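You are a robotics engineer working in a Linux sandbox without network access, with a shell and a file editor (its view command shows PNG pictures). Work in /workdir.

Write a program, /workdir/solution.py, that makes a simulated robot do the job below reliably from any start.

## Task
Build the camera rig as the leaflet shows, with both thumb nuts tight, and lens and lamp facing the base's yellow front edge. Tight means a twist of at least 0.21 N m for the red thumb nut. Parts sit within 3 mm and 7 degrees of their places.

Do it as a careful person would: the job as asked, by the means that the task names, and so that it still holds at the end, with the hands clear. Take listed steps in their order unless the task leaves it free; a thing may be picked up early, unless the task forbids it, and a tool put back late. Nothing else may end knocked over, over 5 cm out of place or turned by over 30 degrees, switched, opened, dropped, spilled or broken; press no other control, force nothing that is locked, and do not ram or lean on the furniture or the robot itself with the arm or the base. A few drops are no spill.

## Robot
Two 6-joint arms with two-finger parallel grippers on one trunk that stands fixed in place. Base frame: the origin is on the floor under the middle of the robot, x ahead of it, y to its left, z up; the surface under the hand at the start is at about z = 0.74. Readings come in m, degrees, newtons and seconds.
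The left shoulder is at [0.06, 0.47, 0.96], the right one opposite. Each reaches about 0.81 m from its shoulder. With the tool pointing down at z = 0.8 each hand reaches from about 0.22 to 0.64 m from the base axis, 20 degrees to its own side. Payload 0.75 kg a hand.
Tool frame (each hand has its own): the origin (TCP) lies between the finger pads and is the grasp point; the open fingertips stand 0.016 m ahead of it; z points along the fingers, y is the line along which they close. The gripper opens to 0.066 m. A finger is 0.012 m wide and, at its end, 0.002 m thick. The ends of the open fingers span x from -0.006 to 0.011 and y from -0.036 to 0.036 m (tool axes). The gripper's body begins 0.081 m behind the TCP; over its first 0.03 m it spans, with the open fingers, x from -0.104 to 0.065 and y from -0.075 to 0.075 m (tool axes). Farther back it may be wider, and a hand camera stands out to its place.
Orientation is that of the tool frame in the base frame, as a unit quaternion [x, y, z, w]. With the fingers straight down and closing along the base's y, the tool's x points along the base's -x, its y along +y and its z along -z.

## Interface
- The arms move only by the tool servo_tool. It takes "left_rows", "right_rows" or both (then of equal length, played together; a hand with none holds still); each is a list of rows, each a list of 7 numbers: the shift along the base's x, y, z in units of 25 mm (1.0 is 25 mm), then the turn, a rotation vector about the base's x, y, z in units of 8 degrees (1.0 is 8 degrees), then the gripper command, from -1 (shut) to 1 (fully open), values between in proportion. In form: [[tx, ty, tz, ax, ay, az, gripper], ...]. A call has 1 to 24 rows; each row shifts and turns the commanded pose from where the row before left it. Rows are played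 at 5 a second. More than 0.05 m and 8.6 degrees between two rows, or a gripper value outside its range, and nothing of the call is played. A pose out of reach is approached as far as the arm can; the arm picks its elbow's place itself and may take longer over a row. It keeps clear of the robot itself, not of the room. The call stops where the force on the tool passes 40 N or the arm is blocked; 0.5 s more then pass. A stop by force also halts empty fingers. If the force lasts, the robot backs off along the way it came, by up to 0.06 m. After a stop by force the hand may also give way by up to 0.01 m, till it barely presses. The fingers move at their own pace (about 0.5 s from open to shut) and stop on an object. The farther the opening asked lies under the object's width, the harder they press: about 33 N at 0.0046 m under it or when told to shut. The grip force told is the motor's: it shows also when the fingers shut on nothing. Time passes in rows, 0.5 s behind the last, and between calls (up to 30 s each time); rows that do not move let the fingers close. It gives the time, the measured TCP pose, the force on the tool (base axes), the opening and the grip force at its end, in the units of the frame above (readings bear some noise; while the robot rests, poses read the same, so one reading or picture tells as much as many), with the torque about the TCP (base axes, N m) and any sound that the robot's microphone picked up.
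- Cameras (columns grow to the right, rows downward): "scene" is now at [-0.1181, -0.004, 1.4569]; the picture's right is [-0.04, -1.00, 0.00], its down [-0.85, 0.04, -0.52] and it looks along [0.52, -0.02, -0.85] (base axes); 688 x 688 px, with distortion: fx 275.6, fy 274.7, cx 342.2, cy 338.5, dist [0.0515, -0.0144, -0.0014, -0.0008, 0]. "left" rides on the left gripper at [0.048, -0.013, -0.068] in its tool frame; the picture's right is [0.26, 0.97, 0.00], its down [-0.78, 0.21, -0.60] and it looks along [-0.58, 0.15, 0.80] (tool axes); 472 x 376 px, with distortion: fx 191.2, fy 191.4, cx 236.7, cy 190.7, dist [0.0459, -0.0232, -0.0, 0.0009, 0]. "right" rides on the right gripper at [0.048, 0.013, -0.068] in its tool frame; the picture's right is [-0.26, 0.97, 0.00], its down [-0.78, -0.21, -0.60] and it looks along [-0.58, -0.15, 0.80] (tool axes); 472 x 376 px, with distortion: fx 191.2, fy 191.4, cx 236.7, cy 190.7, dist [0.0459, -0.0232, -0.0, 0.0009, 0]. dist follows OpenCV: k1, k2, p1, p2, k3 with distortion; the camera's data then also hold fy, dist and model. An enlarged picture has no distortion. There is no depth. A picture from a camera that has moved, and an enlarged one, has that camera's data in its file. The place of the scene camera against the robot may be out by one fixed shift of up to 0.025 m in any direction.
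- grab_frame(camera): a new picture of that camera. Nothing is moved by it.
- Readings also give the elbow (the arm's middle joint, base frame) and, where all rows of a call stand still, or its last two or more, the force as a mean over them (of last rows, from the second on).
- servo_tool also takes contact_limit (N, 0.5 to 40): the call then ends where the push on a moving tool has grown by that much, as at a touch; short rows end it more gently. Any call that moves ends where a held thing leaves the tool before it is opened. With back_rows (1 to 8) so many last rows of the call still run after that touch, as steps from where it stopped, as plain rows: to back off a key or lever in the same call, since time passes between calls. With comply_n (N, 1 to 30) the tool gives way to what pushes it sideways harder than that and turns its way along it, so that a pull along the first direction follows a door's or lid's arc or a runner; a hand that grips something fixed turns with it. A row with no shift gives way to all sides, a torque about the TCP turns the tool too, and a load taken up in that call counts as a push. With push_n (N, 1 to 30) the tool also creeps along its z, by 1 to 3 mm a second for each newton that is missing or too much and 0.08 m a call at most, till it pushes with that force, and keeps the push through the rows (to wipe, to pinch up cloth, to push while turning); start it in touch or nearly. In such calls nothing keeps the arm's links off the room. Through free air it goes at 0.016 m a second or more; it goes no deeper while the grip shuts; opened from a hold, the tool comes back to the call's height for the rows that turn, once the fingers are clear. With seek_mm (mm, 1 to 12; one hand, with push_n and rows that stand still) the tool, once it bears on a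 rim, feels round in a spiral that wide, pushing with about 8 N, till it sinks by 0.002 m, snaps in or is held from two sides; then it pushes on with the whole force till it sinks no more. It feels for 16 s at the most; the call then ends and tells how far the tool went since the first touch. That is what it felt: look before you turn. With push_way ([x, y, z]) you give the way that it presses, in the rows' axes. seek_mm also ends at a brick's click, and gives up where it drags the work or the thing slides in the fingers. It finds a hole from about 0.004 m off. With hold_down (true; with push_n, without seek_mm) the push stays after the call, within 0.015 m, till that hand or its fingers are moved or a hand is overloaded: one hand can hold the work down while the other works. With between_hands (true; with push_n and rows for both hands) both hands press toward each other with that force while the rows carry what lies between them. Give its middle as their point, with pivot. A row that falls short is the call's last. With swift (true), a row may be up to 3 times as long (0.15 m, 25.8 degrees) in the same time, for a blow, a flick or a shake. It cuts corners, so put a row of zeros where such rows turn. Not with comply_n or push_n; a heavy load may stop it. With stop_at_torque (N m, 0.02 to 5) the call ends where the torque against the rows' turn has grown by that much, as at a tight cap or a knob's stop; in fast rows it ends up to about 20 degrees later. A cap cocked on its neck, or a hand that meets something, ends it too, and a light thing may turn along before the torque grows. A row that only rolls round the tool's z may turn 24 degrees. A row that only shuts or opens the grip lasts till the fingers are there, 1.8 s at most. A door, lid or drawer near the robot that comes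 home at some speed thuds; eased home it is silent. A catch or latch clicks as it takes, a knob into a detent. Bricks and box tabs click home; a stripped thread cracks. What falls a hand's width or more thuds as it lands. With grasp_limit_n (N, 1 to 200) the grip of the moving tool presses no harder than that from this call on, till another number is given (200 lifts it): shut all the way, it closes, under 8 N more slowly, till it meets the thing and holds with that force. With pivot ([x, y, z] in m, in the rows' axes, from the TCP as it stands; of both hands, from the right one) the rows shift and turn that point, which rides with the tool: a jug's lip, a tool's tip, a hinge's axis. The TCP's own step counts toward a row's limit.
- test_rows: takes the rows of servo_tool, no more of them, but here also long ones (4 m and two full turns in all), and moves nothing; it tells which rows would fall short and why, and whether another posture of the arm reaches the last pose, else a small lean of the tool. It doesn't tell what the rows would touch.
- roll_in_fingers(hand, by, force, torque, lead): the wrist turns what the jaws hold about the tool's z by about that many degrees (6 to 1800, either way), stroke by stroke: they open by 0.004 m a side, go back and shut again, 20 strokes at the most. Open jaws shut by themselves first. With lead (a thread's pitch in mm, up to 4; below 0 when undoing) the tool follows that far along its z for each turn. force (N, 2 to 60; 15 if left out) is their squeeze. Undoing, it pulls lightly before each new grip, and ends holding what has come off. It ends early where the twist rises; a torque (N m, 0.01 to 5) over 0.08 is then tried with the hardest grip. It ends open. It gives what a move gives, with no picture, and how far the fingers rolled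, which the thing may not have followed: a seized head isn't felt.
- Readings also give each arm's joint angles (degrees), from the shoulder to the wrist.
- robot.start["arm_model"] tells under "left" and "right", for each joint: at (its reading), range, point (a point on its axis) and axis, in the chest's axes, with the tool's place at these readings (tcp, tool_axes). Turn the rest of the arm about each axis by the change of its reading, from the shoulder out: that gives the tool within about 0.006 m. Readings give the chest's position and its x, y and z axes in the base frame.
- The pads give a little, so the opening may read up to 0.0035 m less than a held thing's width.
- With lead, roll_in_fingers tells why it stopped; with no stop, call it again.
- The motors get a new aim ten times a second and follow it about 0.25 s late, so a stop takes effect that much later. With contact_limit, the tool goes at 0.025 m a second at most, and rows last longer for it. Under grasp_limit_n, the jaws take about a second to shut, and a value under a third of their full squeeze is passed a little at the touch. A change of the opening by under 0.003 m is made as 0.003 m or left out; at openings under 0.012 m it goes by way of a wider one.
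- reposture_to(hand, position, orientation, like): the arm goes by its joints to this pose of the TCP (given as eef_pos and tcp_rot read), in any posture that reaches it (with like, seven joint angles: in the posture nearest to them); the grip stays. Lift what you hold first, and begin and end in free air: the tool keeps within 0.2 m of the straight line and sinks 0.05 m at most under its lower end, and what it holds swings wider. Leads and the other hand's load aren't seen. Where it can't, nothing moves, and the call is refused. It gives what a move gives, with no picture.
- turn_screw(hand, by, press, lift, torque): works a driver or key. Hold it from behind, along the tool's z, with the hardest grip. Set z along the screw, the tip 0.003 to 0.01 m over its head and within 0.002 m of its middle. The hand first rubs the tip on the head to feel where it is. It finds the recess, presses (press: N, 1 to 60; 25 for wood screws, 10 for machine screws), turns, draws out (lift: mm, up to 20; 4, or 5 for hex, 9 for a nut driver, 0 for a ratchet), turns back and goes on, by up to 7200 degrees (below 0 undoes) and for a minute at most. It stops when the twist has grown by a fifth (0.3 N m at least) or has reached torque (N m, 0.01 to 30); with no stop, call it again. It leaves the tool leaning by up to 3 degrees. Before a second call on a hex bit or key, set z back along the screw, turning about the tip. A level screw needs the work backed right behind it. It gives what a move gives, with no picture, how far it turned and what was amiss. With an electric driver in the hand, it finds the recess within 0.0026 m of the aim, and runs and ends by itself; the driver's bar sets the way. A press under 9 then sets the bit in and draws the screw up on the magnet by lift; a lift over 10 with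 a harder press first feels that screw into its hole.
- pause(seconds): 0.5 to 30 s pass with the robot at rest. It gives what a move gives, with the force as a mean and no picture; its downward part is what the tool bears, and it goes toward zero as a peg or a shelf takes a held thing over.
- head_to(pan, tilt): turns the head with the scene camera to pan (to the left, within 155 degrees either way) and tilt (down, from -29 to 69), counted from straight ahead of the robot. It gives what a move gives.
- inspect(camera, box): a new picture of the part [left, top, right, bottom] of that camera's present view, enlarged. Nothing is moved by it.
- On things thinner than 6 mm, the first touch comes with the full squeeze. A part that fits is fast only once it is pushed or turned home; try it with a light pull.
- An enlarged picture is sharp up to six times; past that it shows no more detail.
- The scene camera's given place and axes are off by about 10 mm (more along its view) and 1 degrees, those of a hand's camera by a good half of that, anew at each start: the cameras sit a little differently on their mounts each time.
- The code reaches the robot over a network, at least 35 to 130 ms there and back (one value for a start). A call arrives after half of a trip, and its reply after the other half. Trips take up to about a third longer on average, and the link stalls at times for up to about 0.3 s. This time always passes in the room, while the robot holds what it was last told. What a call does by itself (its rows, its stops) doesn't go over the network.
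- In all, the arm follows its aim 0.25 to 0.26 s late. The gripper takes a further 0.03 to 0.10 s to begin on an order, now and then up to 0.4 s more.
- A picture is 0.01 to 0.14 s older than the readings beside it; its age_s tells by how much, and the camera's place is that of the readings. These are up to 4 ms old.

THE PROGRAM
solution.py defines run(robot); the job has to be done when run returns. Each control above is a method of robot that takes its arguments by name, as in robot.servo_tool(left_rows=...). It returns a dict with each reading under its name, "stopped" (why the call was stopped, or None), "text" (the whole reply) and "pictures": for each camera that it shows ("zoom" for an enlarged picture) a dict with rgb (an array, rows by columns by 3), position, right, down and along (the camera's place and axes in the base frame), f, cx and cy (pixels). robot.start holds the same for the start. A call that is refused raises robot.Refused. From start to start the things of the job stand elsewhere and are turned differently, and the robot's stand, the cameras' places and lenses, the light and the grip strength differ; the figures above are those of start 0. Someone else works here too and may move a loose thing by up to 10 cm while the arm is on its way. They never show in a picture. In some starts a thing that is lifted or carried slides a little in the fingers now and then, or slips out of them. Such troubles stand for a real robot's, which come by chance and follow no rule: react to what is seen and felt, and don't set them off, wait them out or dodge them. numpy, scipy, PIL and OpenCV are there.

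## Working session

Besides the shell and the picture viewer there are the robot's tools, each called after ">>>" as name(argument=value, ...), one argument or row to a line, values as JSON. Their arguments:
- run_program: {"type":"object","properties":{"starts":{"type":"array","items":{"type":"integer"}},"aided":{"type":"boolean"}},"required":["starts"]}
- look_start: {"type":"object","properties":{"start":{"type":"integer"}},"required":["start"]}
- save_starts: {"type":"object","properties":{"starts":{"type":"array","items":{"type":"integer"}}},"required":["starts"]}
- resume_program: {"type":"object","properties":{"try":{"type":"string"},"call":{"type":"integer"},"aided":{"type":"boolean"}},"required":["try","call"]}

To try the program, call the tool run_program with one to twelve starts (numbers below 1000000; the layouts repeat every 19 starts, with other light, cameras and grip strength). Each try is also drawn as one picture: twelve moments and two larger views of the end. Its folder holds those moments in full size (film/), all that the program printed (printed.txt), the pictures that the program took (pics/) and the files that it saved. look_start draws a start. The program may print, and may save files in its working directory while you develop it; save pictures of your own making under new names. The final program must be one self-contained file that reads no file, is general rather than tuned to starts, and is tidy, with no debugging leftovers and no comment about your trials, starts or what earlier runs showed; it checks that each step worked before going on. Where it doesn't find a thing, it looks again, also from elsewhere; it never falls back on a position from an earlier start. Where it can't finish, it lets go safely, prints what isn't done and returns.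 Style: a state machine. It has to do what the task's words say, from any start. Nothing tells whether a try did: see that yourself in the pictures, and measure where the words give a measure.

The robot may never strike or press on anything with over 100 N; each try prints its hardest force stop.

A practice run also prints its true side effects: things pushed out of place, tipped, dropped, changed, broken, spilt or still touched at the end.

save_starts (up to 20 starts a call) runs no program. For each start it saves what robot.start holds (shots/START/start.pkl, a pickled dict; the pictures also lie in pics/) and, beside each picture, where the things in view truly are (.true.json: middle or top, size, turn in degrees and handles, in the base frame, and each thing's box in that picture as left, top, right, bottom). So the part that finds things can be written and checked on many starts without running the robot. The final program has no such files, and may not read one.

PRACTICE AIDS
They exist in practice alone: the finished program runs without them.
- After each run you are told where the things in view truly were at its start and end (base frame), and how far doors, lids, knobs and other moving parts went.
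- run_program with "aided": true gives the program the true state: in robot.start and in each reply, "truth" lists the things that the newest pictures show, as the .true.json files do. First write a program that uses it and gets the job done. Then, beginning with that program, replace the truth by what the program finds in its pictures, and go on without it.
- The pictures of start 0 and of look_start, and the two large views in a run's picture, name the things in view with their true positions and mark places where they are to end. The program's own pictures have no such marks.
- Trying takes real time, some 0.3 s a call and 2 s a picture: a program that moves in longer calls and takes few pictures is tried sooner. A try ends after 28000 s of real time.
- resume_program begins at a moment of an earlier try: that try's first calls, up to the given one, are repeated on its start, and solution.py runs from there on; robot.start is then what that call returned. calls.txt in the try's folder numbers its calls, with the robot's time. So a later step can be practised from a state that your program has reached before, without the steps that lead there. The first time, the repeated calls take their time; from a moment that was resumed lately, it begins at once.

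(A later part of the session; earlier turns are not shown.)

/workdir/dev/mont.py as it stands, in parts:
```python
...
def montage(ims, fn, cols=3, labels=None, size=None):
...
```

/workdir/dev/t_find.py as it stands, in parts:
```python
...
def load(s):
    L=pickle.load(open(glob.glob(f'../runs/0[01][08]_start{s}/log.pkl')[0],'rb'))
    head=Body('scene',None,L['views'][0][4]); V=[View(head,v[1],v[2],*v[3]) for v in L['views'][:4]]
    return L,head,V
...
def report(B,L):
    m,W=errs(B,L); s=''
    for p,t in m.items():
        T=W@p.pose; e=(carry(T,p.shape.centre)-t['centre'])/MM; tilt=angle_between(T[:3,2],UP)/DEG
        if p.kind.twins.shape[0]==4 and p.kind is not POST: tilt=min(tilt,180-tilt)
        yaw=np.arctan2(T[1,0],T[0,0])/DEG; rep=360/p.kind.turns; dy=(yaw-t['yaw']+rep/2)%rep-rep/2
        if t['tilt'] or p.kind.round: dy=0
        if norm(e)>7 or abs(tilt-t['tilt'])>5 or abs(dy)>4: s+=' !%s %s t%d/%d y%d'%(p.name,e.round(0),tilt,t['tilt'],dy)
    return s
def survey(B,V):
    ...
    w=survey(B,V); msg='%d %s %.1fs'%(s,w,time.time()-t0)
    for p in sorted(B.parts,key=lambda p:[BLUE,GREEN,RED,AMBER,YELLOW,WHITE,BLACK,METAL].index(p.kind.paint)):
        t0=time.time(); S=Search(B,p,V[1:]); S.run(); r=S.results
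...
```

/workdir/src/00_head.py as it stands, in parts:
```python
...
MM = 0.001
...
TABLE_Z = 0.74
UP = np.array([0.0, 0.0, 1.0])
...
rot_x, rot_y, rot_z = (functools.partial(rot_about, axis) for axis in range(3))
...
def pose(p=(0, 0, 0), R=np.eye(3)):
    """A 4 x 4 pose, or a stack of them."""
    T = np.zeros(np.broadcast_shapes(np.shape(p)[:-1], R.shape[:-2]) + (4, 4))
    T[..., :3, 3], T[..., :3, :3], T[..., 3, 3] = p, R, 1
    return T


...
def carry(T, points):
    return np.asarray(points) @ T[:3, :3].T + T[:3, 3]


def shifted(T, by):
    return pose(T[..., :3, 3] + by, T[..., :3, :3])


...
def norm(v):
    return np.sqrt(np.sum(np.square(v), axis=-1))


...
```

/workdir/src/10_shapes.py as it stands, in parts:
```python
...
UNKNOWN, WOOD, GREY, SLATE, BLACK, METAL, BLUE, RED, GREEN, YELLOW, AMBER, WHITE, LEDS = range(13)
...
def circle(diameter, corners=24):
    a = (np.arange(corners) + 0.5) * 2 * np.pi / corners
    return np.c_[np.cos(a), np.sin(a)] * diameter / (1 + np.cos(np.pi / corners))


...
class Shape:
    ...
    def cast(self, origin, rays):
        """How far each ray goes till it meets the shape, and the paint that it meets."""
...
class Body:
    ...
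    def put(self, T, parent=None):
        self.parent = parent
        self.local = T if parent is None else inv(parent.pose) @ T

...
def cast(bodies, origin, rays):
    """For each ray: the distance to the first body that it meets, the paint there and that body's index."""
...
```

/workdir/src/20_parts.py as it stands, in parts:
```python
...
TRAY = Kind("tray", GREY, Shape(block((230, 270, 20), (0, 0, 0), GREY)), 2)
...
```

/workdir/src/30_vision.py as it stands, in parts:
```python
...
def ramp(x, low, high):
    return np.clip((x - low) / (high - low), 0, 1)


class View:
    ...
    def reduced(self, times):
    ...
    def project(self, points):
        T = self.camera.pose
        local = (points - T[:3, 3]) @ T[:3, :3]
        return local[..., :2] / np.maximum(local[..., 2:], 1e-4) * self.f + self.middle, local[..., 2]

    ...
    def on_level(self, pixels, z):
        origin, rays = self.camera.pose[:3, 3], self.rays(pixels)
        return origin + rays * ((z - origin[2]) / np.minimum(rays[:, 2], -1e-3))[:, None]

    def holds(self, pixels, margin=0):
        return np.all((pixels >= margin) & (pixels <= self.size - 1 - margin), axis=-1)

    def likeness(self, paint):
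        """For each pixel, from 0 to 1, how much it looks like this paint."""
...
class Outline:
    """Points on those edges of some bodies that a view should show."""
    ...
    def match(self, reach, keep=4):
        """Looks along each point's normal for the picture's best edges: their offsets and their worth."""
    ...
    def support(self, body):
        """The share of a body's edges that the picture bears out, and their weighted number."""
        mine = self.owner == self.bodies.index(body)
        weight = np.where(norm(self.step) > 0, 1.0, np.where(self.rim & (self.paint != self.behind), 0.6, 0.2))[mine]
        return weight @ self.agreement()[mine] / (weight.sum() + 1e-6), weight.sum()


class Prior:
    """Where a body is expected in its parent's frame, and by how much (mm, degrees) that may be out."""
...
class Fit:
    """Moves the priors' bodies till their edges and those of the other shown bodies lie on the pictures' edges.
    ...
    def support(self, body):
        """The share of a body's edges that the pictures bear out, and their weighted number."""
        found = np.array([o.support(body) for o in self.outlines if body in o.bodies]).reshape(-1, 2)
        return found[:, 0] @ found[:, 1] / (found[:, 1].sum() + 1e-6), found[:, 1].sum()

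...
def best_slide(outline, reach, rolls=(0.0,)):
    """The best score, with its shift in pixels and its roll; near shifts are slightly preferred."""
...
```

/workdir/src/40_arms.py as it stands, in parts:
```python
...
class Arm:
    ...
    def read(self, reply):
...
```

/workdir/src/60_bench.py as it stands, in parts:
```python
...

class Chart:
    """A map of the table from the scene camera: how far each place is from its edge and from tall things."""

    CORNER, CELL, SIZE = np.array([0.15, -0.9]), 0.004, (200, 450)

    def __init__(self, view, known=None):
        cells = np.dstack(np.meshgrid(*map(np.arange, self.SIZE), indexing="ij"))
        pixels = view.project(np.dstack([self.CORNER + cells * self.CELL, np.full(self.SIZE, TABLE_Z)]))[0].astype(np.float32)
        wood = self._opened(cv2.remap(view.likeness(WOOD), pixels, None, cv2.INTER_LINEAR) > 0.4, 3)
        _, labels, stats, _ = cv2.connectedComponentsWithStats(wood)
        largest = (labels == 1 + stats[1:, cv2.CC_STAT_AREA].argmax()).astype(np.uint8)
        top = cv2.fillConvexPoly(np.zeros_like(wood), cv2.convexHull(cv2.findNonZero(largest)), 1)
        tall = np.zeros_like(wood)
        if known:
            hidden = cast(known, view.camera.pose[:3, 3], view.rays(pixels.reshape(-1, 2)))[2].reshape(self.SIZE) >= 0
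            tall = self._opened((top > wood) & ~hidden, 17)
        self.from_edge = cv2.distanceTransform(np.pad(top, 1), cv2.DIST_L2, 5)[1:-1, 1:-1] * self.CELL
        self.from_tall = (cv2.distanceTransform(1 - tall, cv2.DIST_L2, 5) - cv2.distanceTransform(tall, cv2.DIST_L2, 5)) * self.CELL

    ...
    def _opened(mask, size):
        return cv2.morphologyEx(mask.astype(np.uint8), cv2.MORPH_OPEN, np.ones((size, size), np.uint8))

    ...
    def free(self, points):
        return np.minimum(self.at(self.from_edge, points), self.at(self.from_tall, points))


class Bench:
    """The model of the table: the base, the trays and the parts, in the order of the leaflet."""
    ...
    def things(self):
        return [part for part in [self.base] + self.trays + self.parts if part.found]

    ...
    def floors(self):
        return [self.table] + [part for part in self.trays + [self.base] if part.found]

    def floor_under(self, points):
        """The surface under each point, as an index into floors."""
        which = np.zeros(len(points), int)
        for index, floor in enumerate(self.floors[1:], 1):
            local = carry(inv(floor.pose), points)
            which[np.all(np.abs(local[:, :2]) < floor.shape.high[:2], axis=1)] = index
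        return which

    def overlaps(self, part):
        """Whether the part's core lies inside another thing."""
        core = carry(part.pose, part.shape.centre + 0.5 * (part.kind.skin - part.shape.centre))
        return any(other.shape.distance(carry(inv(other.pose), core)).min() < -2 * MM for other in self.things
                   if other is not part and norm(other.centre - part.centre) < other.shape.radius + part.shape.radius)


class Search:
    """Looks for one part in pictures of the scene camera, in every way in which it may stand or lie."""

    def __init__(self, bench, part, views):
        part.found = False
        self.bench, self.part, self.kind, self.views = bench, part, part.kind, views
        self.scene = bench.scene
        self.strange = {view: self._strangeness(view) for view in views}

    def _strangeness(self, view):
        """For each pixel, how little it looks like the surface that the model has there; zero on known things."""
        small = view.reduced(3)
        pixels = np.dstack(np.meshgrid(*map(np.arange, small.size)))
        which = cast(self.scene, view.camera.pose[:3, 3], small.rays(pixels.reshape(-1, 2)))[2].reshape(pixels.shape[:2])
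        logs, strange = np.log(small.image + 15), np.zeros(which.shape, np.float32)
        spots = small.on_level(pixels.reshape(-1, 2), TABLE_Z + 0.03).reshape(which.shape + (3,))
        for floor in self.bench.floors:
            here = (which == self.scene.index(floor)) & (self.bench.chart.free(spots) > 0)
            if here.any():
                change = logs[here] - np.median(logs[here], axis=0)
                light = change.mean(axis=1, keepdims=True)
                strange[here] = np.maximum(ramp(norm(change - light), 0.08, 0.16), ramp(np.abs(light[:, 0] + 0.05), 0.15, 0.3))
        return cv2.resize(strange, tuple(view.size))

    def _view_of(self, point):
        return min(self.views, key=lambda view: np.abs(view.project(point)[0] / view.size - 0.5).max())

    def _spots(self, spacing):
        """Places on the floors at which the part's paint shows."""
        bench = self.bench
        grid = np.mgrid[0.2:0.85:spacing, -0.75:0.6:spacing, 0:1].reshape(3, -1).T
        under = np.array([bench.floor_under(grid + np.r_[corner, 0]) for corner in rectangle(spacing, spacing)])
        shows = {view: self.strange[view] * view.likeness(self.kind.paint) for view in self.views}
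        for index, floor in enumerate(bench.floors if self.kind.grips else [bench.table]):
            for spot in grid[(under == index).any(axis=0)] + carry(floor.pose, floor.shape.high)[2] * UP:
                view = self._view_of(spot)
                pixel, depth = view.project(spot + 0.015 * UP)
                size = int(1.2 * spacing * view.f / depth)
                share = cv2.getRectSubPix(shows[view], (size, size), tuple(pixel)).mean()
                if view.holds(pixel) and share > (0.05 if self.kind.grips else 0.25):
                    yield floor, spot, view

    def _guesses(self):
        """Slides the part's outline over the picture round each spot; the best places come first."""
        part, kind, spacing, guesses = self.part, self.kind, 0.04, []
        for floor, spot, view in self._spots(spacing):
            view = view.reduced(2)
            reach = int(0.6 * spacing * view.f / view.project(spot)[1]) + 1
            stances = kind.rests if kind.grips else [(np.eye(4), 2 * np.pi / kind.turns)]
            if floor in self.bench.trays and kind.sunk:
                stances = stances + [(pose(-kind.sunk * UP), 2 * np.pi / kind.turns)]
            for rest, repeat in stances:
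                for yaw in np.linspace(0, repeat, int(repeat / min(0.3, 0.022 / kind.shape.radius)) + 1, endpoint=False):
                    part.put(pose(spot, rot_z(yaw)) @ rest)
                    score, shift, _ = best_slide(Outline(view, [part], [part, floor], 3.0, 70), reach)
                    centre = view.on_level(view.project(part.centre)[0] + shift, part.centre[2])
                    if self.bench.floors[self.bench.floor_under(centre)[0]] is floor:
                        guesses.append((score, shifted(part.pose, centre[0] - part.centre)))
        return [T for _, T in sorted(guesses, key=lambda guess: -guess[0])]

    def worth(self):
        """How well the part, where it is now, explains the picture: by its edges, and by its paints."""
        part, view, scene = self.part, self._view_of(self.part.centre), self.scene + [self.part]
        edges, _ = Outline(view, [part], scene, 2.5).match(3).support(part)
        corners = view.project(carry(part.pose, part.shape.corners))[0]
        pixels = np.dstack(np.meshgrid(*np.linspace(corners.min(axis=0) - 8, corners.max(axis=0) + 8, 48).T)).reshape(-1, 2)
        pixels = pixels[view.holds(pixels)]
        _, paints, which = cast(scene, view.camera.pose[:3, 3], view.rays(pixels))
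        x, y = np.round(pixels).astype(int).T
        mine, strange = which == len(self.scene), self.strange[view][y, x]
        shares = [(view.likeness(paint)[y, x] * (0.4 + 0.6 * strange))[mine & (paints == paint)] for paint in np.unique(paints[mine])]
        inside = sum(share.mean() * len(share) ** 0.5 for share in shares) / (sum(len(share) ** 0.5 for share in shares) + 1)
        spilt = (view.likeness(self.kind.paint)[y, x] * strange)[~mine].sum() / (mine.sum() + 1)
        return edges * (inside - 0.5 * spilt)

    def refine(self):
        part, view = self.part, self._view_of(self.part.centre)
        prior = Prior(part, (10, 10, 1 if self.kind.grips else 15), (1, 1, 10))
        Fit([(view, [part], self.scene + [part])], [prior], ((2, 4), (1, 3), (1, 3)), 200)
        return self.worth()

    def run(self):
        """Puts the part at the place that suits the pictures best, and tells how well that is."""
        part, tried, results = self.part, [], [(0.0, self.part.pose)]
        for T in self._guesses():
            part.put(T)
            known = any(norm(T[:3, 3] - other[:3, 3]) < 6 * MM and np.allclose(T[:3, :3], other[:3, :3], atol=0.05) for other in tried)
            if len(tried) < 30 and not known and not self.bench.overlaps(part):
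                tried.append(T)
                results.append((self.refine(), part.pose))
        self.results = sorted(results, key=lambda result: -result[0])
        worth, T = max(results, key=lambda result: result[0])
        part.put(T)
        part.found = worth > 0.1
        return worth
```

```bash
cat /tmp/a /tmp/b; top -bn1 | head -12
```

```text
20 [0.48 0.56 0.41] 9.9s bar 0.76/0.52(2s) bat 0.70/0.34(1s) nut 0.80/0.78(1s) nut 0.78/0.47(1s) fil 0.75/0.45(2s) win 0.84/0.77(1s) cam 0.50/0.30(27s) lam 0.72/0.64(36s) cra 0.69/0.41(18s) mic 0.69/0.63(4s) pos 0.56/0.55(7s) pos 0.49/0.42(7s)
    
21 [0.41 0.49 0.24] 9.3s bar 0.75/0.45(2s) bat 0.77/0.63(1s) nut 0.77/0.75(1s) nut 0.75/0.65(1s) fil 0.68/0.39(2s) win 0.83/0.79(1s) cam 0.51/0.33(36s) lam 0.69/0.63(30s) cra 0.61/0.27(15s) mic 0.45/0.27(3s) pos 0.50/0.45(7s) pos 0.44/0.38(7s)
    
26 [0.51 0.48 0.43] 8.7s bar 0.77/0.48(2s) bat 0.69/0.38(1s) nut 0.81/0.79(1s) nut 0.79/0.58(0s) fil 0.73/0.44(1s) win 0.84/0.77(1s) cam 0.46/0.29(23s) lam 0.76/0.71(30s) cra 0.73/0.28(15s) mic 0.68/0.63(4s) pos 0.57/0.54(7s) pos 0.49/0.42(6s)
    
27 [0.49 0.67 0.42] 10.8s bar 0.79/0.56(2s) bat 0.71/0.38(1s) nut 0.81/0.79(1s) nut 0.79/0.60(1s) fil 0.70/0.42(2s) win 0.84/0.81(1s) cam 0.52/0.27(28s) lam 0.74/0.70(34s) cra 0.63/0.54(17s) mic 0.52/0.29(4s) pos 0.56/0.51(7s) pos 0.50/0.32(7s)
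    
29 [0.45 0.67 0.47] 10.5s bar 0.74/0.38(2s) bat 0.71/0.37(1s) nut 0.80/0.78(1s) nut 0.78/0.45(1s) fil 0.75/0.46(2s) win 0.84/0.77(1s) cam 0.45/0.19(22s) lam 0.76/0.70(37s) cra 0.55/0.37(19s) mic 0.64/0.56(5s) pos 0.56/0.54(7s) pos 0.23/0.19(6s)
     !tray [ 19. 556.  -0.] t0/0 y-3 !post [-15.   0.  17.] t0/0 y1 !post [ 91.  -2. -48.] t90/0 y9
22 [0.45 0.65 0.38] 8.3s bar 0.76/0.43(2s) bat 0.72/0.46(1s) nut 0.78/0.78(1s) nut 0.78/0.71(1s) fil 0.71/0.41(1s) win 0.81/0.78(1s) cam 0.50/0.33(22s) lam 0.73/0.70(33s) cra 0.51/0.20(17s) mic 0.46/0.32(4s) pos 0.53/0.51(7s) pos 0.36/0.34(6s)
    
25 [0.44 0.62 0.44] 8.9s bar 0.78/0.58(2s) bat 0.69/0.33(1s) nut 0.81/0.78(1s) nut 0.78/0.44(1s) fil 0.72/0.42(1s) win 0.83/0.78(1s) cam 0.52/0.31(23s) lam 0.72/0.71(34s) cra 0.55/0.26(17s) mic 0.72/0.66(4s) pos 0.56/0.55(7s) pos 0.51/0.44(7s)
     !tray [ 31. 623.  -0.] t0/0 y-7 !post [-13.   0.  16.] t0/0 y1 !lamp [-7.  1. 12.] t0/0 y0
33 [0.45 0.43 0.42] 10.2s bar 0.73/0.33(3s) bat 0.68/0.34(1s) nut 0.79/0.77(1s) nut 0.77/0.52(1s) fil 0.73/0.44(2s) win 0.83/0.71(1s) cam 0.49/0.24(23s) lam 0.75/0.65(44s) cra 0.70/0.26(23s) mic 0.65/0.59(6s) pos 0.57/0.56(7s) pos 0.50/0.44(8s)
     !tray [ 18. 667.  -0.] t0/0 y-1
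34 [0.32 0.61 0.42] 8.7s bar 0.76/0.44(2s) bat 0.71/0.33(1s) nut 0.80/0.79(1s) nut 0.79/0.59(1s) fil 0.72/0.44(2s) win 0.85/0.81(1s) cam 0.53/0.30(29s) lam 0.74/0.70(35s) cra 0.64/0.39(18s) mic 0.70/0.66(4s) pos 0.55/0.54(7s) pos 0.42/0.35(6s)
    
35 [0.45 0.55 0.4 ] 9.1s bar 0.69/0.30(2s) bat 0.72/0.39(1s) nut 0.78/0.76(1s) nut 0.76/0.58(0s) fil 0.74/0.45(2s) win 0.82/0.78(1s) cam 0.42/0.31(28s) lam 0.75/0.68(30s) cra 0.54/0.30(16s) mic 0.64/0.59(4s) pos 0.56/0.55(7s) pos 0.41/0.23(7s)
    
top - 21:15:18 up  1:26,  0 users,  load average: 2.02, 1.89, 1.24
Tasks: 84 total, 3 running, 81 sleep, 0 d-sleep, 0 stopped, 0 zombie
%Cpu(s):100.0 us,  0.0 sy,  0.0 ni,  0.0 id,  0.0 wa,  0.0 hi,  0.0 si,  0.0 st 
MiB Mem :   3984.7 total,   2620.3 free,   1264.7 used,    320.9 buff/cache     
MiB Swap:      0.0 total,      0.0 free,      0.0 used.   2720.0 avail Mem 

  PID USER      PR  NI    VIRT    RES    SHR S  %CPU  %MEM     TIME+ COMMAND
 2749 agent     20   0  847996 548416  51488 R  97.8  13.4   9:56.15 python3.13
 2750 agent     20   0  820484 520732  51496 R  97.8  12.8   9:56.19 python3.13
    1 root      10 -10   65040  13084   9952 S   0.0   0.3   0:24.26 process_a+
    2 root      20   0       0      0      0 S   0.0   0.0   0:00.00 kthreadd
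    3 root      20   0       0      0      0 S   0.0   0.0   0:00.00 pool_work+
```

```bash
cd /workdir && kill -- -2745 2>/dev/null; python3 - <<'E'
p='src/60_bench.py'; s=open(p).read()
a=s.index('    def _spots'); b=s.index('    def worth')
s=s[:a]+'''    def _spots(self):
        """The places at which the part's paint shows most, each with the floors that lie about there."""
        bench, radius = self.bench, self.kind.shape.radius
        grid = np.mgrid[0.2:0.85:0.008, -0.75:0.6:0.008, 0:1].reshape(3, -1).T + (TABLE_Z + 0.03) * UP
        shown = np.zeros(len(grid))
        for view in self.views:
            shows = cv2.resize(self.strange[view] * view.likeness(self.kind.paint), None, fx=0.25, fy=0.25, interpolation=cv2.INTER_AREA)
            shows = cv2.GaussianBlur(shows, (0, 0), 0.12 * radius * view.f, borderType=cv2.BORDER_CONSTANT)
            pixels = view.project(grid)[0]
            seen = view.holds(pixels, 2)
            shown[seen] = np.maximum(shown[seen], shows[tuple((pixels[seen] / 4).astype(int).T[::-1])])
        least = 0.3 * shown.max()
        for _ in range(4 if self.kind.grips and self.kind.paint != METAL else 12):
            if shown.max() > least:
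                spot = grid[shown.argmax()]
                shown[norm(grid - spot) < 0.8 * radius] = 0
                for index in np.unique(bench.floor_under(spot + circle(0.06, 8) @ np.eye(2, 3))) if self.kind.grips else [0]:
                    yield spot, bench.floors[index]

    def _guesses(self):
        """Slides the part's outline over the picture round each spot; the best places come first."""
        part, kind, guesses = self.part, self.kind, []
        for spot, floor in self._spots():
            view = self._view_of(spot).reduced(2)
            pixel, depth = view.project(spot)
            reach = int(min(0.55 * kind.shape.radius, 0.07) * view.f / depth) + 3
            stances = kind.rests if kind.grips else [(np.eye(4), 2 * np.pi / kind.turns)]
            if floor in self.bench.trays and kind.sunk:
                stances = stances + [(pose(-kind.sunk * UP), 2 * np.pi / kind.turns)]
            for rest, repeat in stances:
                height = carry(floor.pose, floor.shape.high)[2] + carry(rest, kind.shape.centre)[2]
                for yaw in np.linspace(0, repeat, int(repeat / min(0.35, 0.022 / kind.shape.radius)) + 1, endpoint=False):
                    part.put(pose(R=rot_z(yaw)) @ rest)
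                    part.put(shifted(part.pose, view.on_level(pixel, height)[0] - part.centre))
                    score, shift, _ = best_slide(Outline(view, [part], [part, floor], 3.0, 70), reach)
                    centre = view.on_level(pixel + shift, height)
                    if self.bench.floors[self.bench.floor_under(centre)[0]] is floor:
                        guesses.append((score, shifted(part.pose, centre[0] - part.centre)))
        return [T for _, T in sorted(guesses, key=lambda guess: -guess[0])]

'''+s[b:]
s=s.replace("len(tried) < 30","len(tried) < 20")
open(p,'w').write(s)
p='dev/t_find.py'; s=open(p).read()
s=s.replace("        if norm(e)>7","        if p.kind is TRAY and norm(e)>300: continue\n        if norm(e)>7")
open(p,'w').write(s)
E
cd dev; python3 -m cProfile -s tottime t_find.py 29 | head -40
```

```text
29 [0.44 0.67 0.47] 2.5s bar 0.74/0.30(1s) bat 0.71/0.36(1s) nut 0.80/0.78(1s) nut 0.78/0.45(1s) fil 0.74/0.46(1s) win 0.84/0.77(1s) cam 0.19/0.17(2s) lam 0.21/0.19(2s) cra 0.16/0.11(1s) mic 0.12/0.08(1s) pos 0.53/0.47(1s) pos 0.19/0.16(1s)
     !post [ 88. -33. -48.] t90/0 y9 !lamp [  87. -387.   -8.] t0/0 y-144 !cradle [ -42. -469.    1.] t179/41 y0 !microphone [ 104. -217.  -28.] t89/0 y0 !camera [202. 447. -20.] t178/0 y-14
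         7874391 function calls (7859689 primitive calls) in 15.426 seconds

   Ordered by: internal time

   ncalls  tottime  percall  cumtime  percall filename:lineno(function)
     4762    0.939    0.000    1.959    0.000 30_vision.py:261(slide_scores)
   305285    0.923    0.000    0.923    0.000 {method 'reduce' of 'numpy.ufunc' objects}
    14309    0.910    0.000    1.776    0.000 10_shapes.py:90(cast)
     6034    0.750    0.000    3.268    0.001 30_vision.py:117(_edge_points)
    28897    0.742    0.000    0.742    0.000 {method 'reduceat' of 'numpy.ufunc' objects}
     6314    0.672    0.000    2.727    0.000 10_shapes.py:150(cast)
    27364    0.568    0.000    0.788    0.000 _index_tricks_impl.py:344(__getitem__)
   165182    0.416    0.000    1.306    0.000 00_head.py:76(norm)
    26223    0.357    0.000    0.362    0.000 30_vision.py:42(project)
     5974    0.337    0.000    5.593    0.001 30_vision.py:100(__init__)
    75761    0.303    0.000    0.315    0.000 00_head.py:58(carry)
      300    0.302    0.001    0.472    0.002 60_bench.py:37(at)
    14661    0.262    0.000    0.837    0.000 numeric.py:1556(cross)
   206049    0.246    0.000    0.896    0.000 fromnumeric.py:69(_wrapreduction)
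      903    0.243    0.000    0.678    0.001 30_vision.py:233(_solve)
    56307    0.235    0.000    0.816    0.000 00_head.py:80(unit)
    25244    0.231    0.000    0.234    0.000 _methods.py:98(_clip)
     1212    0.223    0.000    0.653    0.001 30_vision.py:148(match)
   206025    0.208    0.000    1.137    0.000 fromnumeric.py:2338(sum)
    88990    0.205    0.000    0.316    0.000 numeric.py:1420(normalize_axis_tuple)
     9903    0.167    0.000    0.701    0.000 30_vision.py:47(rays)
    18905    0.163    0.000    0.339    0.000 _linalg.py:557(inv)
    44307    0.146    0.000    0.523    0.000 numeric.py:1482(moveaxis)
   147510    0.139    0.000    0.139    0.000 {method 'astype' of 'numpy.ndarray' objects}
     4762    0.131    0.000    2.125    0.000 30_vision.py:289(best_slide)
     4762    0.125    0.000    0.174    0.000 numeric.py:1002(tensordot)
8325/8317    0.121    0.000    0.211    0.000 30_vision.py:58(likeness)
    40797    0.121    0.000    0.395    0.000 00_head.py:85(dot)
    84301    0.116    0.000    0.590    0.000 60_bench.py:180(<genexpr>)
       39    0.112    0.003    1.639    0.042 60_bench.py:96(_strangeness)
   639034    0.112    0.000    0.114    0.000 {built-in method builtins.isinstance}
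    19932    0.109    0.000    0.317    0.000 30_vision.py:274(spots)
       15    0.102    0.007    8.130    0.542 60_bench.py:133(_guesses)
```

```bash
cd /workdir/dev && cat > t_str.py <<'E'
from t_find import *
ims=[]
for s in (29,22):
    L,head,V=load(s); B=Bench({}); survey(B,V); S=Search(B,B.parts[0],V[1:])
    for v in V[1:]:
        st=S.strange[v]; ims.append((np.dstack([st,st*v.likeness(BLACK),st*v.likeness(WHITE)])*255).astype('uint8'))
montage(ims,'../pics/a.png',3,size=(400,400))
E
python3 t_str.py
```

```text
(no output)
```

View /workdir/pics/a.png

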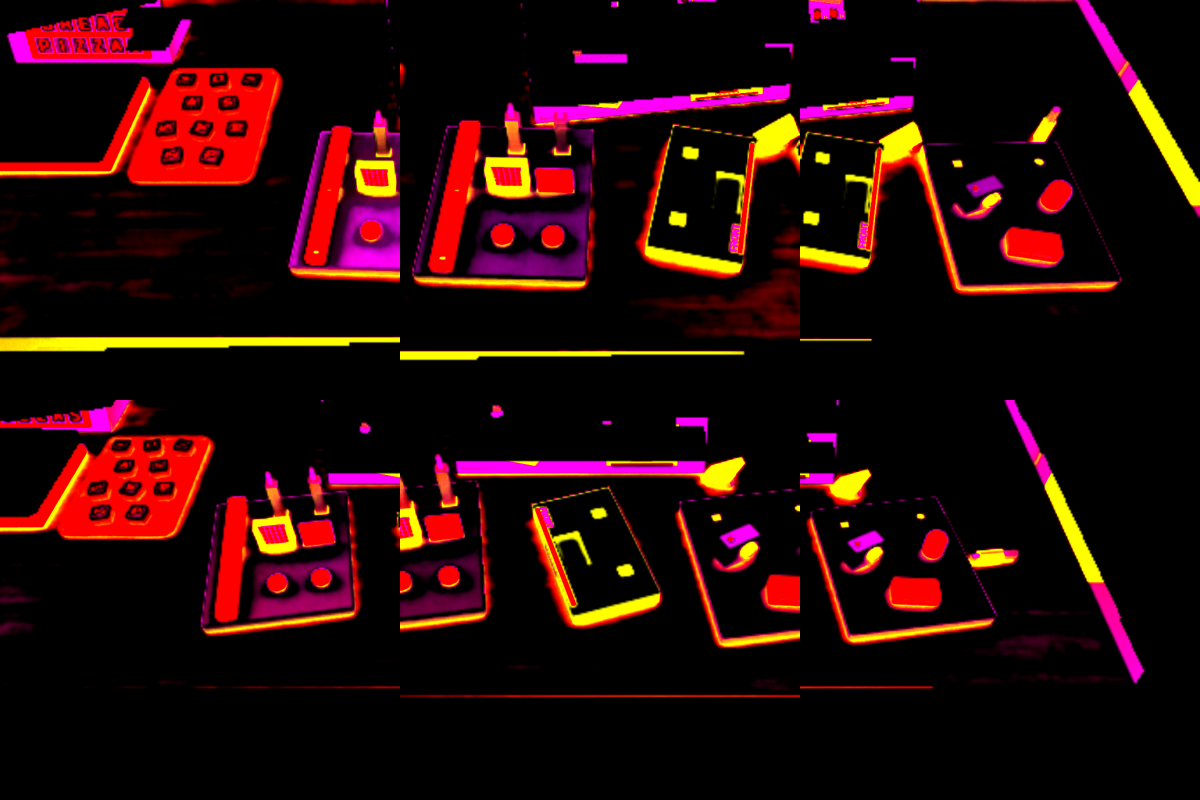

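```bash
cd /workdir && python3 - <<'E'
p='src/60_bench.py'; s=open(p).read()
a=s.index('class Search')
s=s[:a]+'''class Search:
    """Looks for one part in pictures of the scene camera, in every way in which it may stand or lie."""

    def __init__(self, bench, part, views):
        part.found = False
        self.bench, self.part, self.kind, self.views = bench, part, part.kind, views
        self.scene = bench.scene
        self.strange = {view: self._strangeness(view) for view in views}

    def _strangeness(self, view):
        """For each pixel, how little it looks like the floor that the model has there; zero on known things."""
        small, eye = view.reduced(4), view.camera.pose[:3, 3]
        rays = small.rays(np.dstack(np.meshgrid(*map(np.arange, small.size))).reshape(-1, 2))
        far, _, which = cast(self.scene, eye, rays)
        met = eye + rays * np.minimum(far, 9)[:, None]
        logs, strange = np.log(small.image + 15).reshape(-1, 3), np.zeros(len(rays), np.float32)
        for floor in self.bench.floors:
            here = (which == self.scene.index(floor)) & (met[:, 2] > level_of(floor) - MM) & (self.bench.chart.free(met) > 0.006)
            if here.any():
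                change = logs[here] - np.median(logs[here], axis=0)
                light = change.mean(axis=1, keepdims=True)
                strange[here] = np.maximum(ramp(norm(change - light), 0.08, 0.16), ramp(np.abs(light[:, 0] + 0.05), 0.15, 0.3))
        return cv2.resize(strange.reshape(small.size[::-1]), tuple(view.size))

    def _view_of(self, point):
        return min(self.views, key=lambda view: np.abs(view.project(point)[0] / view.size - 0.5).max())

    def _spots(self):
        """The places at which the part's paints show, the clearest first."""
        radius = self.kind.shape.radius
        grid = np.mgrid[0.2:0.85:0.008, -0.75:0.6:0.008, 0:1].reshape(3, -1).T + (TABLE_Z + 0.03) * UP
        shown = np.zeros(len(grid))
        for view in self.views:
            paints = {self.kind.paint, BLACK} if self.kind.paint in (WHITE, METAL) else {self.kind.paint}
            shows = self.strange[view] * np.max([view.likeness(paint) for paint in paints], axis=0)
            shows = cv2.resize(shows, None, fx=0.25, fy=0.25, interpolation=cv2.INTER_AREA)
            shows = cv2.GaussianBlur(shows, (0, 0), 0.1 * radius * view.f, borderType=cv2.BORDER_CONSTANT)
            pixels = view.project(grid)[0]
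            seen = view.holds(pixels, 2)
            shown[seen] = np.maximum(shown[seen], shows[tuple((pixels[seen] / 4).astype(int).T[::-1])])
        for _ in range(30):
            if shown.max() > 0.04:
                spot = grid[shown.argmax()]
                shown[norm(grid - spot) < 0.7 * radius] = 0
                yield spot

    def _guesses(self, spot):
        """Slides the part's outline over the picture round a spot; the best places come first."""
        bench, part, kind, guesses = self.bench, self.part, self.kind, []
        view = self._view_of(spot).reduced(2)
        pixel, depth = view.project(spot)
        reach = int(min(0.8 * kind.shape.radius, 0.08) * view.f / depth) + 3
        for index in np.unique(bench.floor_under(spot + circle(0.06, 8) @ np.eye(2, 3))) if kind.grips else [0]:
            floor = bench.floors[index]
            stances = kind.rests if kind.grips else [(np.eye(4), 2 * np.pi / kind.turns)]
            if floor in bench.trays and kind.sunk:
                stances = stances + [(pose(-kind.sunk * UP), 2 * np.pi / kind.turns)]
            for rest, repeat in stances:
                height = level_of(floor) + carry(rest, kind.shape.centre)[2]
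                for yaw in np.linspace(0, repeat, int(repeat / min(0.35, 0.022 / kind.shape.radius)) + 1, endpoint=False):
                    part.put(pose(R=rot_z(yaw)) @ rest)
                    part.put(shifted(part.pose, view.on_level(pixel, height)[0] - part.centre))
                    score, shift, _ = best_slide(Outline(view, [part], [part, floor], 3.0, 70), reach)
                    part.put(shifted(part.pose, view.on_level(pixel + shift, height)[0] - part.centre))
                    if bench.floor_under(part.centre[None])[0] == index:
                        guesses.append((score, part.pose, 1.15 if rest[2, 3] < -MM else 1))
        return sorted(guesses, key=lambda guess: -guess[0] * guess[2])

    def worth(self):
        """How well the part, where it is now, explains the picture: by its edges, and by its paints."""
        part, view, scene = self.part, self._view_of(self.part.centre), self.scene + [self.part]
        edges, _ = Outline(view, [part], scene, 2.5).match(3).support(part)
        corners = view.project(carry(part.pose, part.shape.corners))[0]
        pixels = np.dstack(np.meshgrid(*np.linspace(corners.min(axis=0) - 8, corners.max(axis=0) + 8, 48).T)).reshape(-1, 2)
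        pixels = pixels[view.holds(pixels)]
        _, paints, which = cast(scene, view.camera.pose[:3, 3], view.rays(pixels))
        x, y = np.round(pixels).astype(int).T
        mine, strange = which == len(self.scene), self.strange[view][y, x]
        trust = 0.7 if self.kind.paint in (METAL, WHITE) else 0.4
        shares = [(view.likeness(paint)[y, x] * np.maximum(strange, trust))[mine & (paints == paint)] for paint in np.unique(paints[mine])]
        inside = sum(share.mean() * len(share) ** 0.5 for share in shares) / (sum(len(share) ** 0.5 for share in shares) + 1)
        spilt = (view.likeness(self.kind.paint)[y, x] * strange)[~mine].sum() / (mine.sum() + 1)
        return edges * (inside - 0.5 * spilt)

    def refine(self):
        part, view = self.part, self._view_of(self.part.centre)
        prior = Prior(part, (10, 10, 1 if self.kind.grips else 15), (1, 1, 10))
        Fit([(view, [part], self.scene + [part])], [prior], ((2, 4), (1, 3), (1, 3)), 200)
        return self.worth()

    def run(self):
        """Puts the part at the place that suits the pictures best, and tells how well that is."""
        part, best, place = self.part, 0.0, self.part.pose
        self.results = []
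        for spot in self._spots():
            tried = 0
            for _, T, favour in self._guesses(spot):
                part.put(T)
                if tried < 8 and not self.bench.overlaps(part):
                    tried += 1
                    worth = favour * self.refine()
                    self.results.append((worth, part.pose))
                    if worth > best:
                        best, place = worth, part.pose
            if best > 0.42:
                break
        self.results.sort(key=lambda result: -result[0])
        part.put(place)
        part.found = best > 0.2
        return best
'''
s=s.replace('''class Chart:''','''def level_of(floor):
    return floor.pose[2, 3] + floor.shape.high[2]


class Chart:''')
s=s.replace("tall = self._opened((top > wood) & ~hidden, 17)","tall = self._opened(self._opened((top > wood) & ~hidden, 3), 17)".replace("self._opened(self._opened((top > wood) & ~hidden, 3), 17)","self._opened(cv2.morphologyEx(((top > wood) & ~hidden).astype(np.uint8), cv2.MORPH_CLOSE, np.ones((5, 5), np.uint8)), 17)"))
s=s.replace("cv2.INTER_LINEAR) > 0.4, 3)","cv2.INTER_LINEAR) > 0.4, 5)")
s=s.replace("tall = self._opened(cv2.morphologyEx(((top > wood) & ~hidden).astype(np.uint8), cv2.MORPH_CLOSE, np.ones((5, 5), np.uint8)), 17)","tall = self._opened((top > (labels == 1 + stats[1:, cv2.CC_STAT_AREA].argmax())) & ~hidden, 17)".replace("(labels == 1 + stats[1:, cv2.CC_STAT_AREA].argmax())","largest"))
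open(p,'w').write(s)
p='dev/t_find.py'; s=open(p).read()
s=s.replace("[BLUE,GREEN,RED,AMBER,YELLOW,WHITE,BLACK,METAL]","[BLUE,GREEN,RED,AMBER,YELLOW,BLACK,WHITE,METAL]")
open(p,'w').write(s)
E
cd dev; (python3 t_find.py 20 21 26 27 29 31 0 > /tmp/a & python3 t_find.py 22 25 33 34 35 37 3 >/tmp/b; wait; cat /tmp/a /tmp/b | grep -v '^ *$')
```

```text
20 [0.47 0.49 0.4 ] 3.1s bar 0.76/0.19(0s) bat 0.70/0.34(0s) nut 0.78/0.45(0s) nut 0.80/0.46(0s) fil 0.85/0.44(0s) win 0.84/0.77(0s) lam 0.83/0.65(2s) cra 0.69/0.42(0s) mic 0.77/0.61(2s) cam 0.54/0.32(0s) pos 0.63/0.55(1s) pos 0.56/0.42(2s)
21 [0.4  0.48 0.32] 6.3s bar 0.75/0.44(0s) bat 0.77/0.63(0s) nut 0.76/0.65(0s) nut 0.77/0.62(0s) fil 0.78/0.40(0s) win 0.83/0.79(0s) lam 0.82/0.62(1s) cra 0.60/0.19(0s) mic 0.44/0.27(0s) cam 0.52/0.31(0s) pos 0.57/0.46(0s) pos 0.51/0.37(0s)
26 [0.5  0.46 0.42] 0.5s bar 0.77/0.15(0s) bat 0.68/0.39(0s) nut 0.81/0.61(0s) nut 0.79/0.57(0s) fil 0.83/0.44(0s) win 0.84/0.77(0s) lam 0.88/0.71(1s) cra 0.73/0.22(0s) mic 0.76/0.61(0s) cam 0.50/0.32(0s) pos 0.64/0.54(0s) pos 0.53/0.42(0s)
27 [0.48 0.64 0.4 ] 2.6s bar 0.79/0.24(0s) bat 0.71/0.38(0s) nut 0.79/0.59(0s) nut 0.80/0.64(0s) fil 0.81/0.42(0s) win 0.84/0.80(0s) lam 0.86/0.70(3s) cra 0.62/0.54(0s) mic 0.51/0.28(1s) cam 0.54/0.37(2s) pos 0.62/0.50(1s) pos 0.57/0.34(1s)
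29 [0.44 0.63 0.45] 0.6s bar 0.74/0.20(0s) bat 0.71/0.35(0s) nut 0.79/0.44(0s) nut 0.78/0.44(0s) fil 0.85/0.46(0s) win 0.84/0.77(0s) lam 0.88/0.70(4s) cra 0.56/0.38(0s) mic 0.62/0.53(2s) cam 0.50/0.32(4s) pos 0.61/0.56(1s) pos 0.41/0.41(4s)
     !post [-15.   0.  16.] t0/0 y1
31 [0.49 0.43 0.34] 2.6s bar 0.80/0.44(0s) bat 0.72/0.44(0s) nut 0.79/0.62(0s) nut 0.78/0.65(0s) fil 0.80/0.42(0s) win 0.84/0.79(0s) lam 0.87/0.72(1s) cra 0.60/0.31(0s) mic 0.48/0.25(0s) cam 0.57/0.40(0s) pos 0.62/0.51(0s) pos 0.55/0.40(0s)
0 [0.41 0.6  0.38] 6.0s bar 0.80/0.39(0s) bat 0.70/0.37(0s) nut 0.78/0.44(0s) nut 0.77/0.48(0s) fil 0.77/0.42(0s) win 0.83/0.79(0s) lam 0.84/0.68(3s) cra 0.70/0.66(0s) mic 0.61/0.44(2s) cam 0.51/0.35(4s) pos 0.70/0.49(1s) pos 0.60/0.44(1s)
22 [0.44 0.64 0.37] 2.4s bar 0.76/0.43(0s) bat 0.71/0.45(0s) nut 0.78/0.70(0s) nut 0.78/0.71(0s) fil 0.82/0.41(0s) win 0.81/0.78(0s) lam 0.84/0.52(1s) cra 0.48/0.15(0s) mic 0.45/0.21(0s) cam 0.53/0.37(0s) pos 0.59/0.51(0s) pos 0.44/0.37(0s)
25 [0.43 0.6  0.43] 0.4s bar 0.79/0.41(0s) bat 0.68/0.33(0s) nut 0.81/0.52(0s) nut 0.78/0.43(0s) fil 0.82/0.42(0s) win 0.83/0.77(0s) lam 0.82/0.72(1s) cra 0.55/0.24(0s) mic 0.81/0.64(0s) cam 0.56/0.35(0s) pos 0.64/0.56(0s) pos 0.58/0.45(0s)
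33 [0.44 0.51 0.43] 0.7s bar 0.73/0.21(0s) bat 0.68/0.34(0s) nut 0.79/0.57(0s) nut 0.77/0.52(0s) fil 0.84/0.44(0s) win 0.83/0.71(0s) lam 0.86/0.64(8s) cra 0.69/0.27(0s) mic 0.15/0.13(3s) cam 0.52/0.34(9s) pos 0.65/0.54(3s) pos 0.13/0.13(4s)
34 [0.32 0.6  0.41] 6.4s bar 0.76/0.18(0s) bat 0.69/0.33(0s) nut 0.78/0.56(0s) nut 0.80/0.61(0s) fil 0.83/0.44(0s) win 0.85/0.81(0s) lam 0.85/0.70(1s) cra 0.64/0.39(0s) mic 0.79/0.64(0s) cam 0.56/0.36(0s) pos 0.61/0.53(0s) pos 0.56/0.41(0s)
35 [0.45 0.5  0.39] 2.6s bar 0.69/0.19(0s) bat 0.71/0.38(0s) nut 0.77/0.63(0s) nut 0.76/0.58(0s) fil 0.83/0.45(0s) win 0.82/0.78(0s) lam 0.86/0.68(2s) cra 0.54/0.26(0s) mic 0.71/0.59(0s) cam 0.47/0.30(0s) pos 0.63/0.52(0s) pos 0.44/0.27(0s)
37 [0.44 0.64 0.38] 2.3s bar 0.74/0.22(0s) bat 0.72/0.49(0s) nut 0.78/0.61(0s) nut 0.77/0.57(0s) fil 0.83/0.44(0s) win 0.83/0.74(0s) lam 0.88/0.69(1s) cra 0.56/0.17(0s) mic 0.51/0.14(0s) cam 0.51/0.35(0s) pos 0.67/0.57(0s) pos 0.49/0.39(0s)
3 [0.46 0.43 0.38] 2.7s bar 0.78/0.40(0s) bat 0.74/0.47(0s) nut 0.79/0.72(0s) nut 0.78/0.70(0s) fil 0.80/0.41(0s) win 0.78/0.77(0s) lam 0.86/0.68(1s) cra 0.50/0.19(0s) mic 0.46/0.16(0s) cam 0.55/0.38(0s) pos 0.58/0.51(0s) pos 0.50/0.39(0s)
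     !windscreen [-1.  0. -4.] t89/0 y0
```

```bash
cd /workdir/dev && cat > t_str.py <<'E'
from t_find import *
ims=[]
for s in (33,29,22,34):
    L,head,V=load(s); B=Bench({}); survey(B,V); c=B.chart
    ims.append((np.dstack([c.from_tall<0,c.from_edge>0,np.clip(c.from_tall*5,0,1)])*255).astype('uint8')[::-1,::-1])
montage(ims,'../pics/a.png',2)
E
python3 t_str.py
```

```text
(no output)
```

View /workdir/pics/a.png

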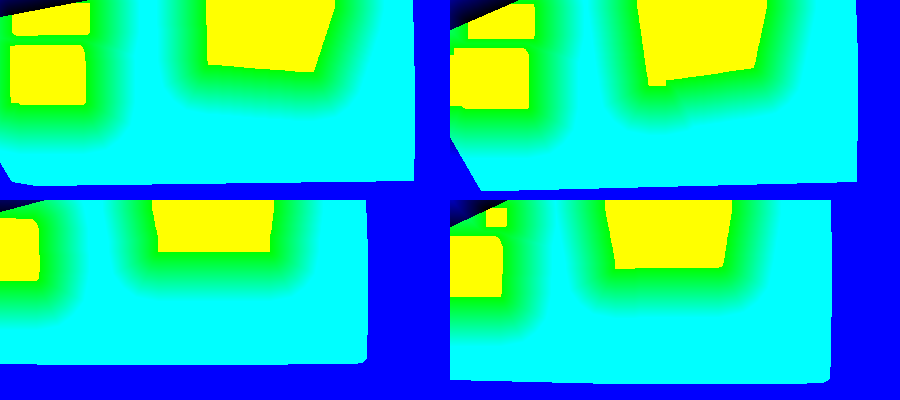

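```bash
cd /workdir && python3 - <<'E'
p='src/60_bench.py'; s=open(p).read()
s=s.replace("CORNER, CELL, SIZE = np.array([0.15, -0.9]), 0.004, (200, 450)","CORNER, CELL, SIZE = np.array([0.15, -0.85]), 0.004, (200, 370)")
s=s.replace("cv2.convexHull(cv2.findNonZero(largest))","cv2.convexHull(cv2.findNonZero(self._opened(largest, 11)))")
s=s.replace("1.15 if rest[2, 3] < -MM else 1))","1 + 0.1 * (rest[2, 2] > 0.99) + 0.15 * (rest[2, 3] < -MM)))")
s=s.replace("range(30)","range(40)")
open(p,'w').write(s)
E
cd dev; (python3 t_find.py 33 29 0 > /tmp/a & python3 t_find.py 3 20 25 >/tmp/b; wait; cat /tmp/a /tmp/b | grep -v '^ *$')
```

```text
33 [0.48 0.45 0.48] 0.6s bar 0.80/0.20(1s) bat 0.68/0.34(0s) nut 0.87/0.57(0s) nut 0.84/0.53(0s) fil 0.91/0.44(0s) win 0.92/0.71(0s) lam 0.94/0.71(1s) cra 0.69/0.30(0s) mic 0.79/0.64(0s) cam 0.57/0.34(0s) pos 0.70/0.62(0s) pos 0.59/0.47(0s)
29 [0.48 0.71 0.51] 0.7s bar 0.81/0.20(0s) bat 0.71/0.36(0s) nut 0.87/0.45(0s) nut 0.86/0.44(0s) fil 0.93/0.46(0s) win 0.92/0.77(0s) lam 0.96/0.77(1s) cra 0.56/0.38(0s) mic 0.68/0.59(0s) cam 0.54/0.32(0s) pos 0.67/0.62(0s) pos 0.42/0.32(0s)
0 [0.44 0.67 0.43] 0.7s bar 0.88/0.39(0s) bat 0.70/0.37(0s) nut 0.85/0.41(0s) nut 0.85/0.49(0s) fil 0.84/0.42(0s) win 0.91/0.79(0s) lam 0.91/0.76(2s) cra 0.77/0.73(0s) mic 0.61/0.44(0s) cam 0.56/0.35(0s) pos 0.76/0.54(0s) pos 0.65/0.48(0s)
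3 [0.51 0.42 0.48] 0.9s bar 0.86/0.37(0s) bat 0.74/0.48(0s) nut 0.87/0.72(0s) nut 0.86/0.70(0s) fil 0.87/0.41(0s) win 0.85/0.78(0s) lam 0.93/0.75(1s) cra 0.50/0.16(0s) mic 0.46/0.18(0s) cam 0.60/0.38(0s) pos 0.63/0.56(0s) pos 0.55/0.43(0s)
20 [0.51 0.55 0.44] 0.5s bar 0.84/0.20(0s) bat 0.70/0.34(0s) nut 0.86/0.46(0s) nut 0.88/0.47(0s) fil 0.92/0.44(0s) win 0.92/0.77(0s) lam 0.90/0.71(1s) cra 0.76/0.45(0s) mic 0.84/0.67(0s) cam 0.59/0.32(0s) pos 0.68/0.59(0s) pos 0.60/0.47(0s)
25 [0.47 0.67 0.48] 0.6s bar 0.87/0.41(0s) bat 0.68/0.33(0s) nut 0.89/0.52(0s) nut 0.86/0.43(0s) fil 0.90/0.42(0s) win 0.91/0.77(0s) lam 0.90/0.79(1s) cra 0.55/0.24(0s) mic 0.88/0.71(0s) cam 0.62/0.35(1s) pos 0.70/0.61(0s) pos 0.63/0.49(0s)
```

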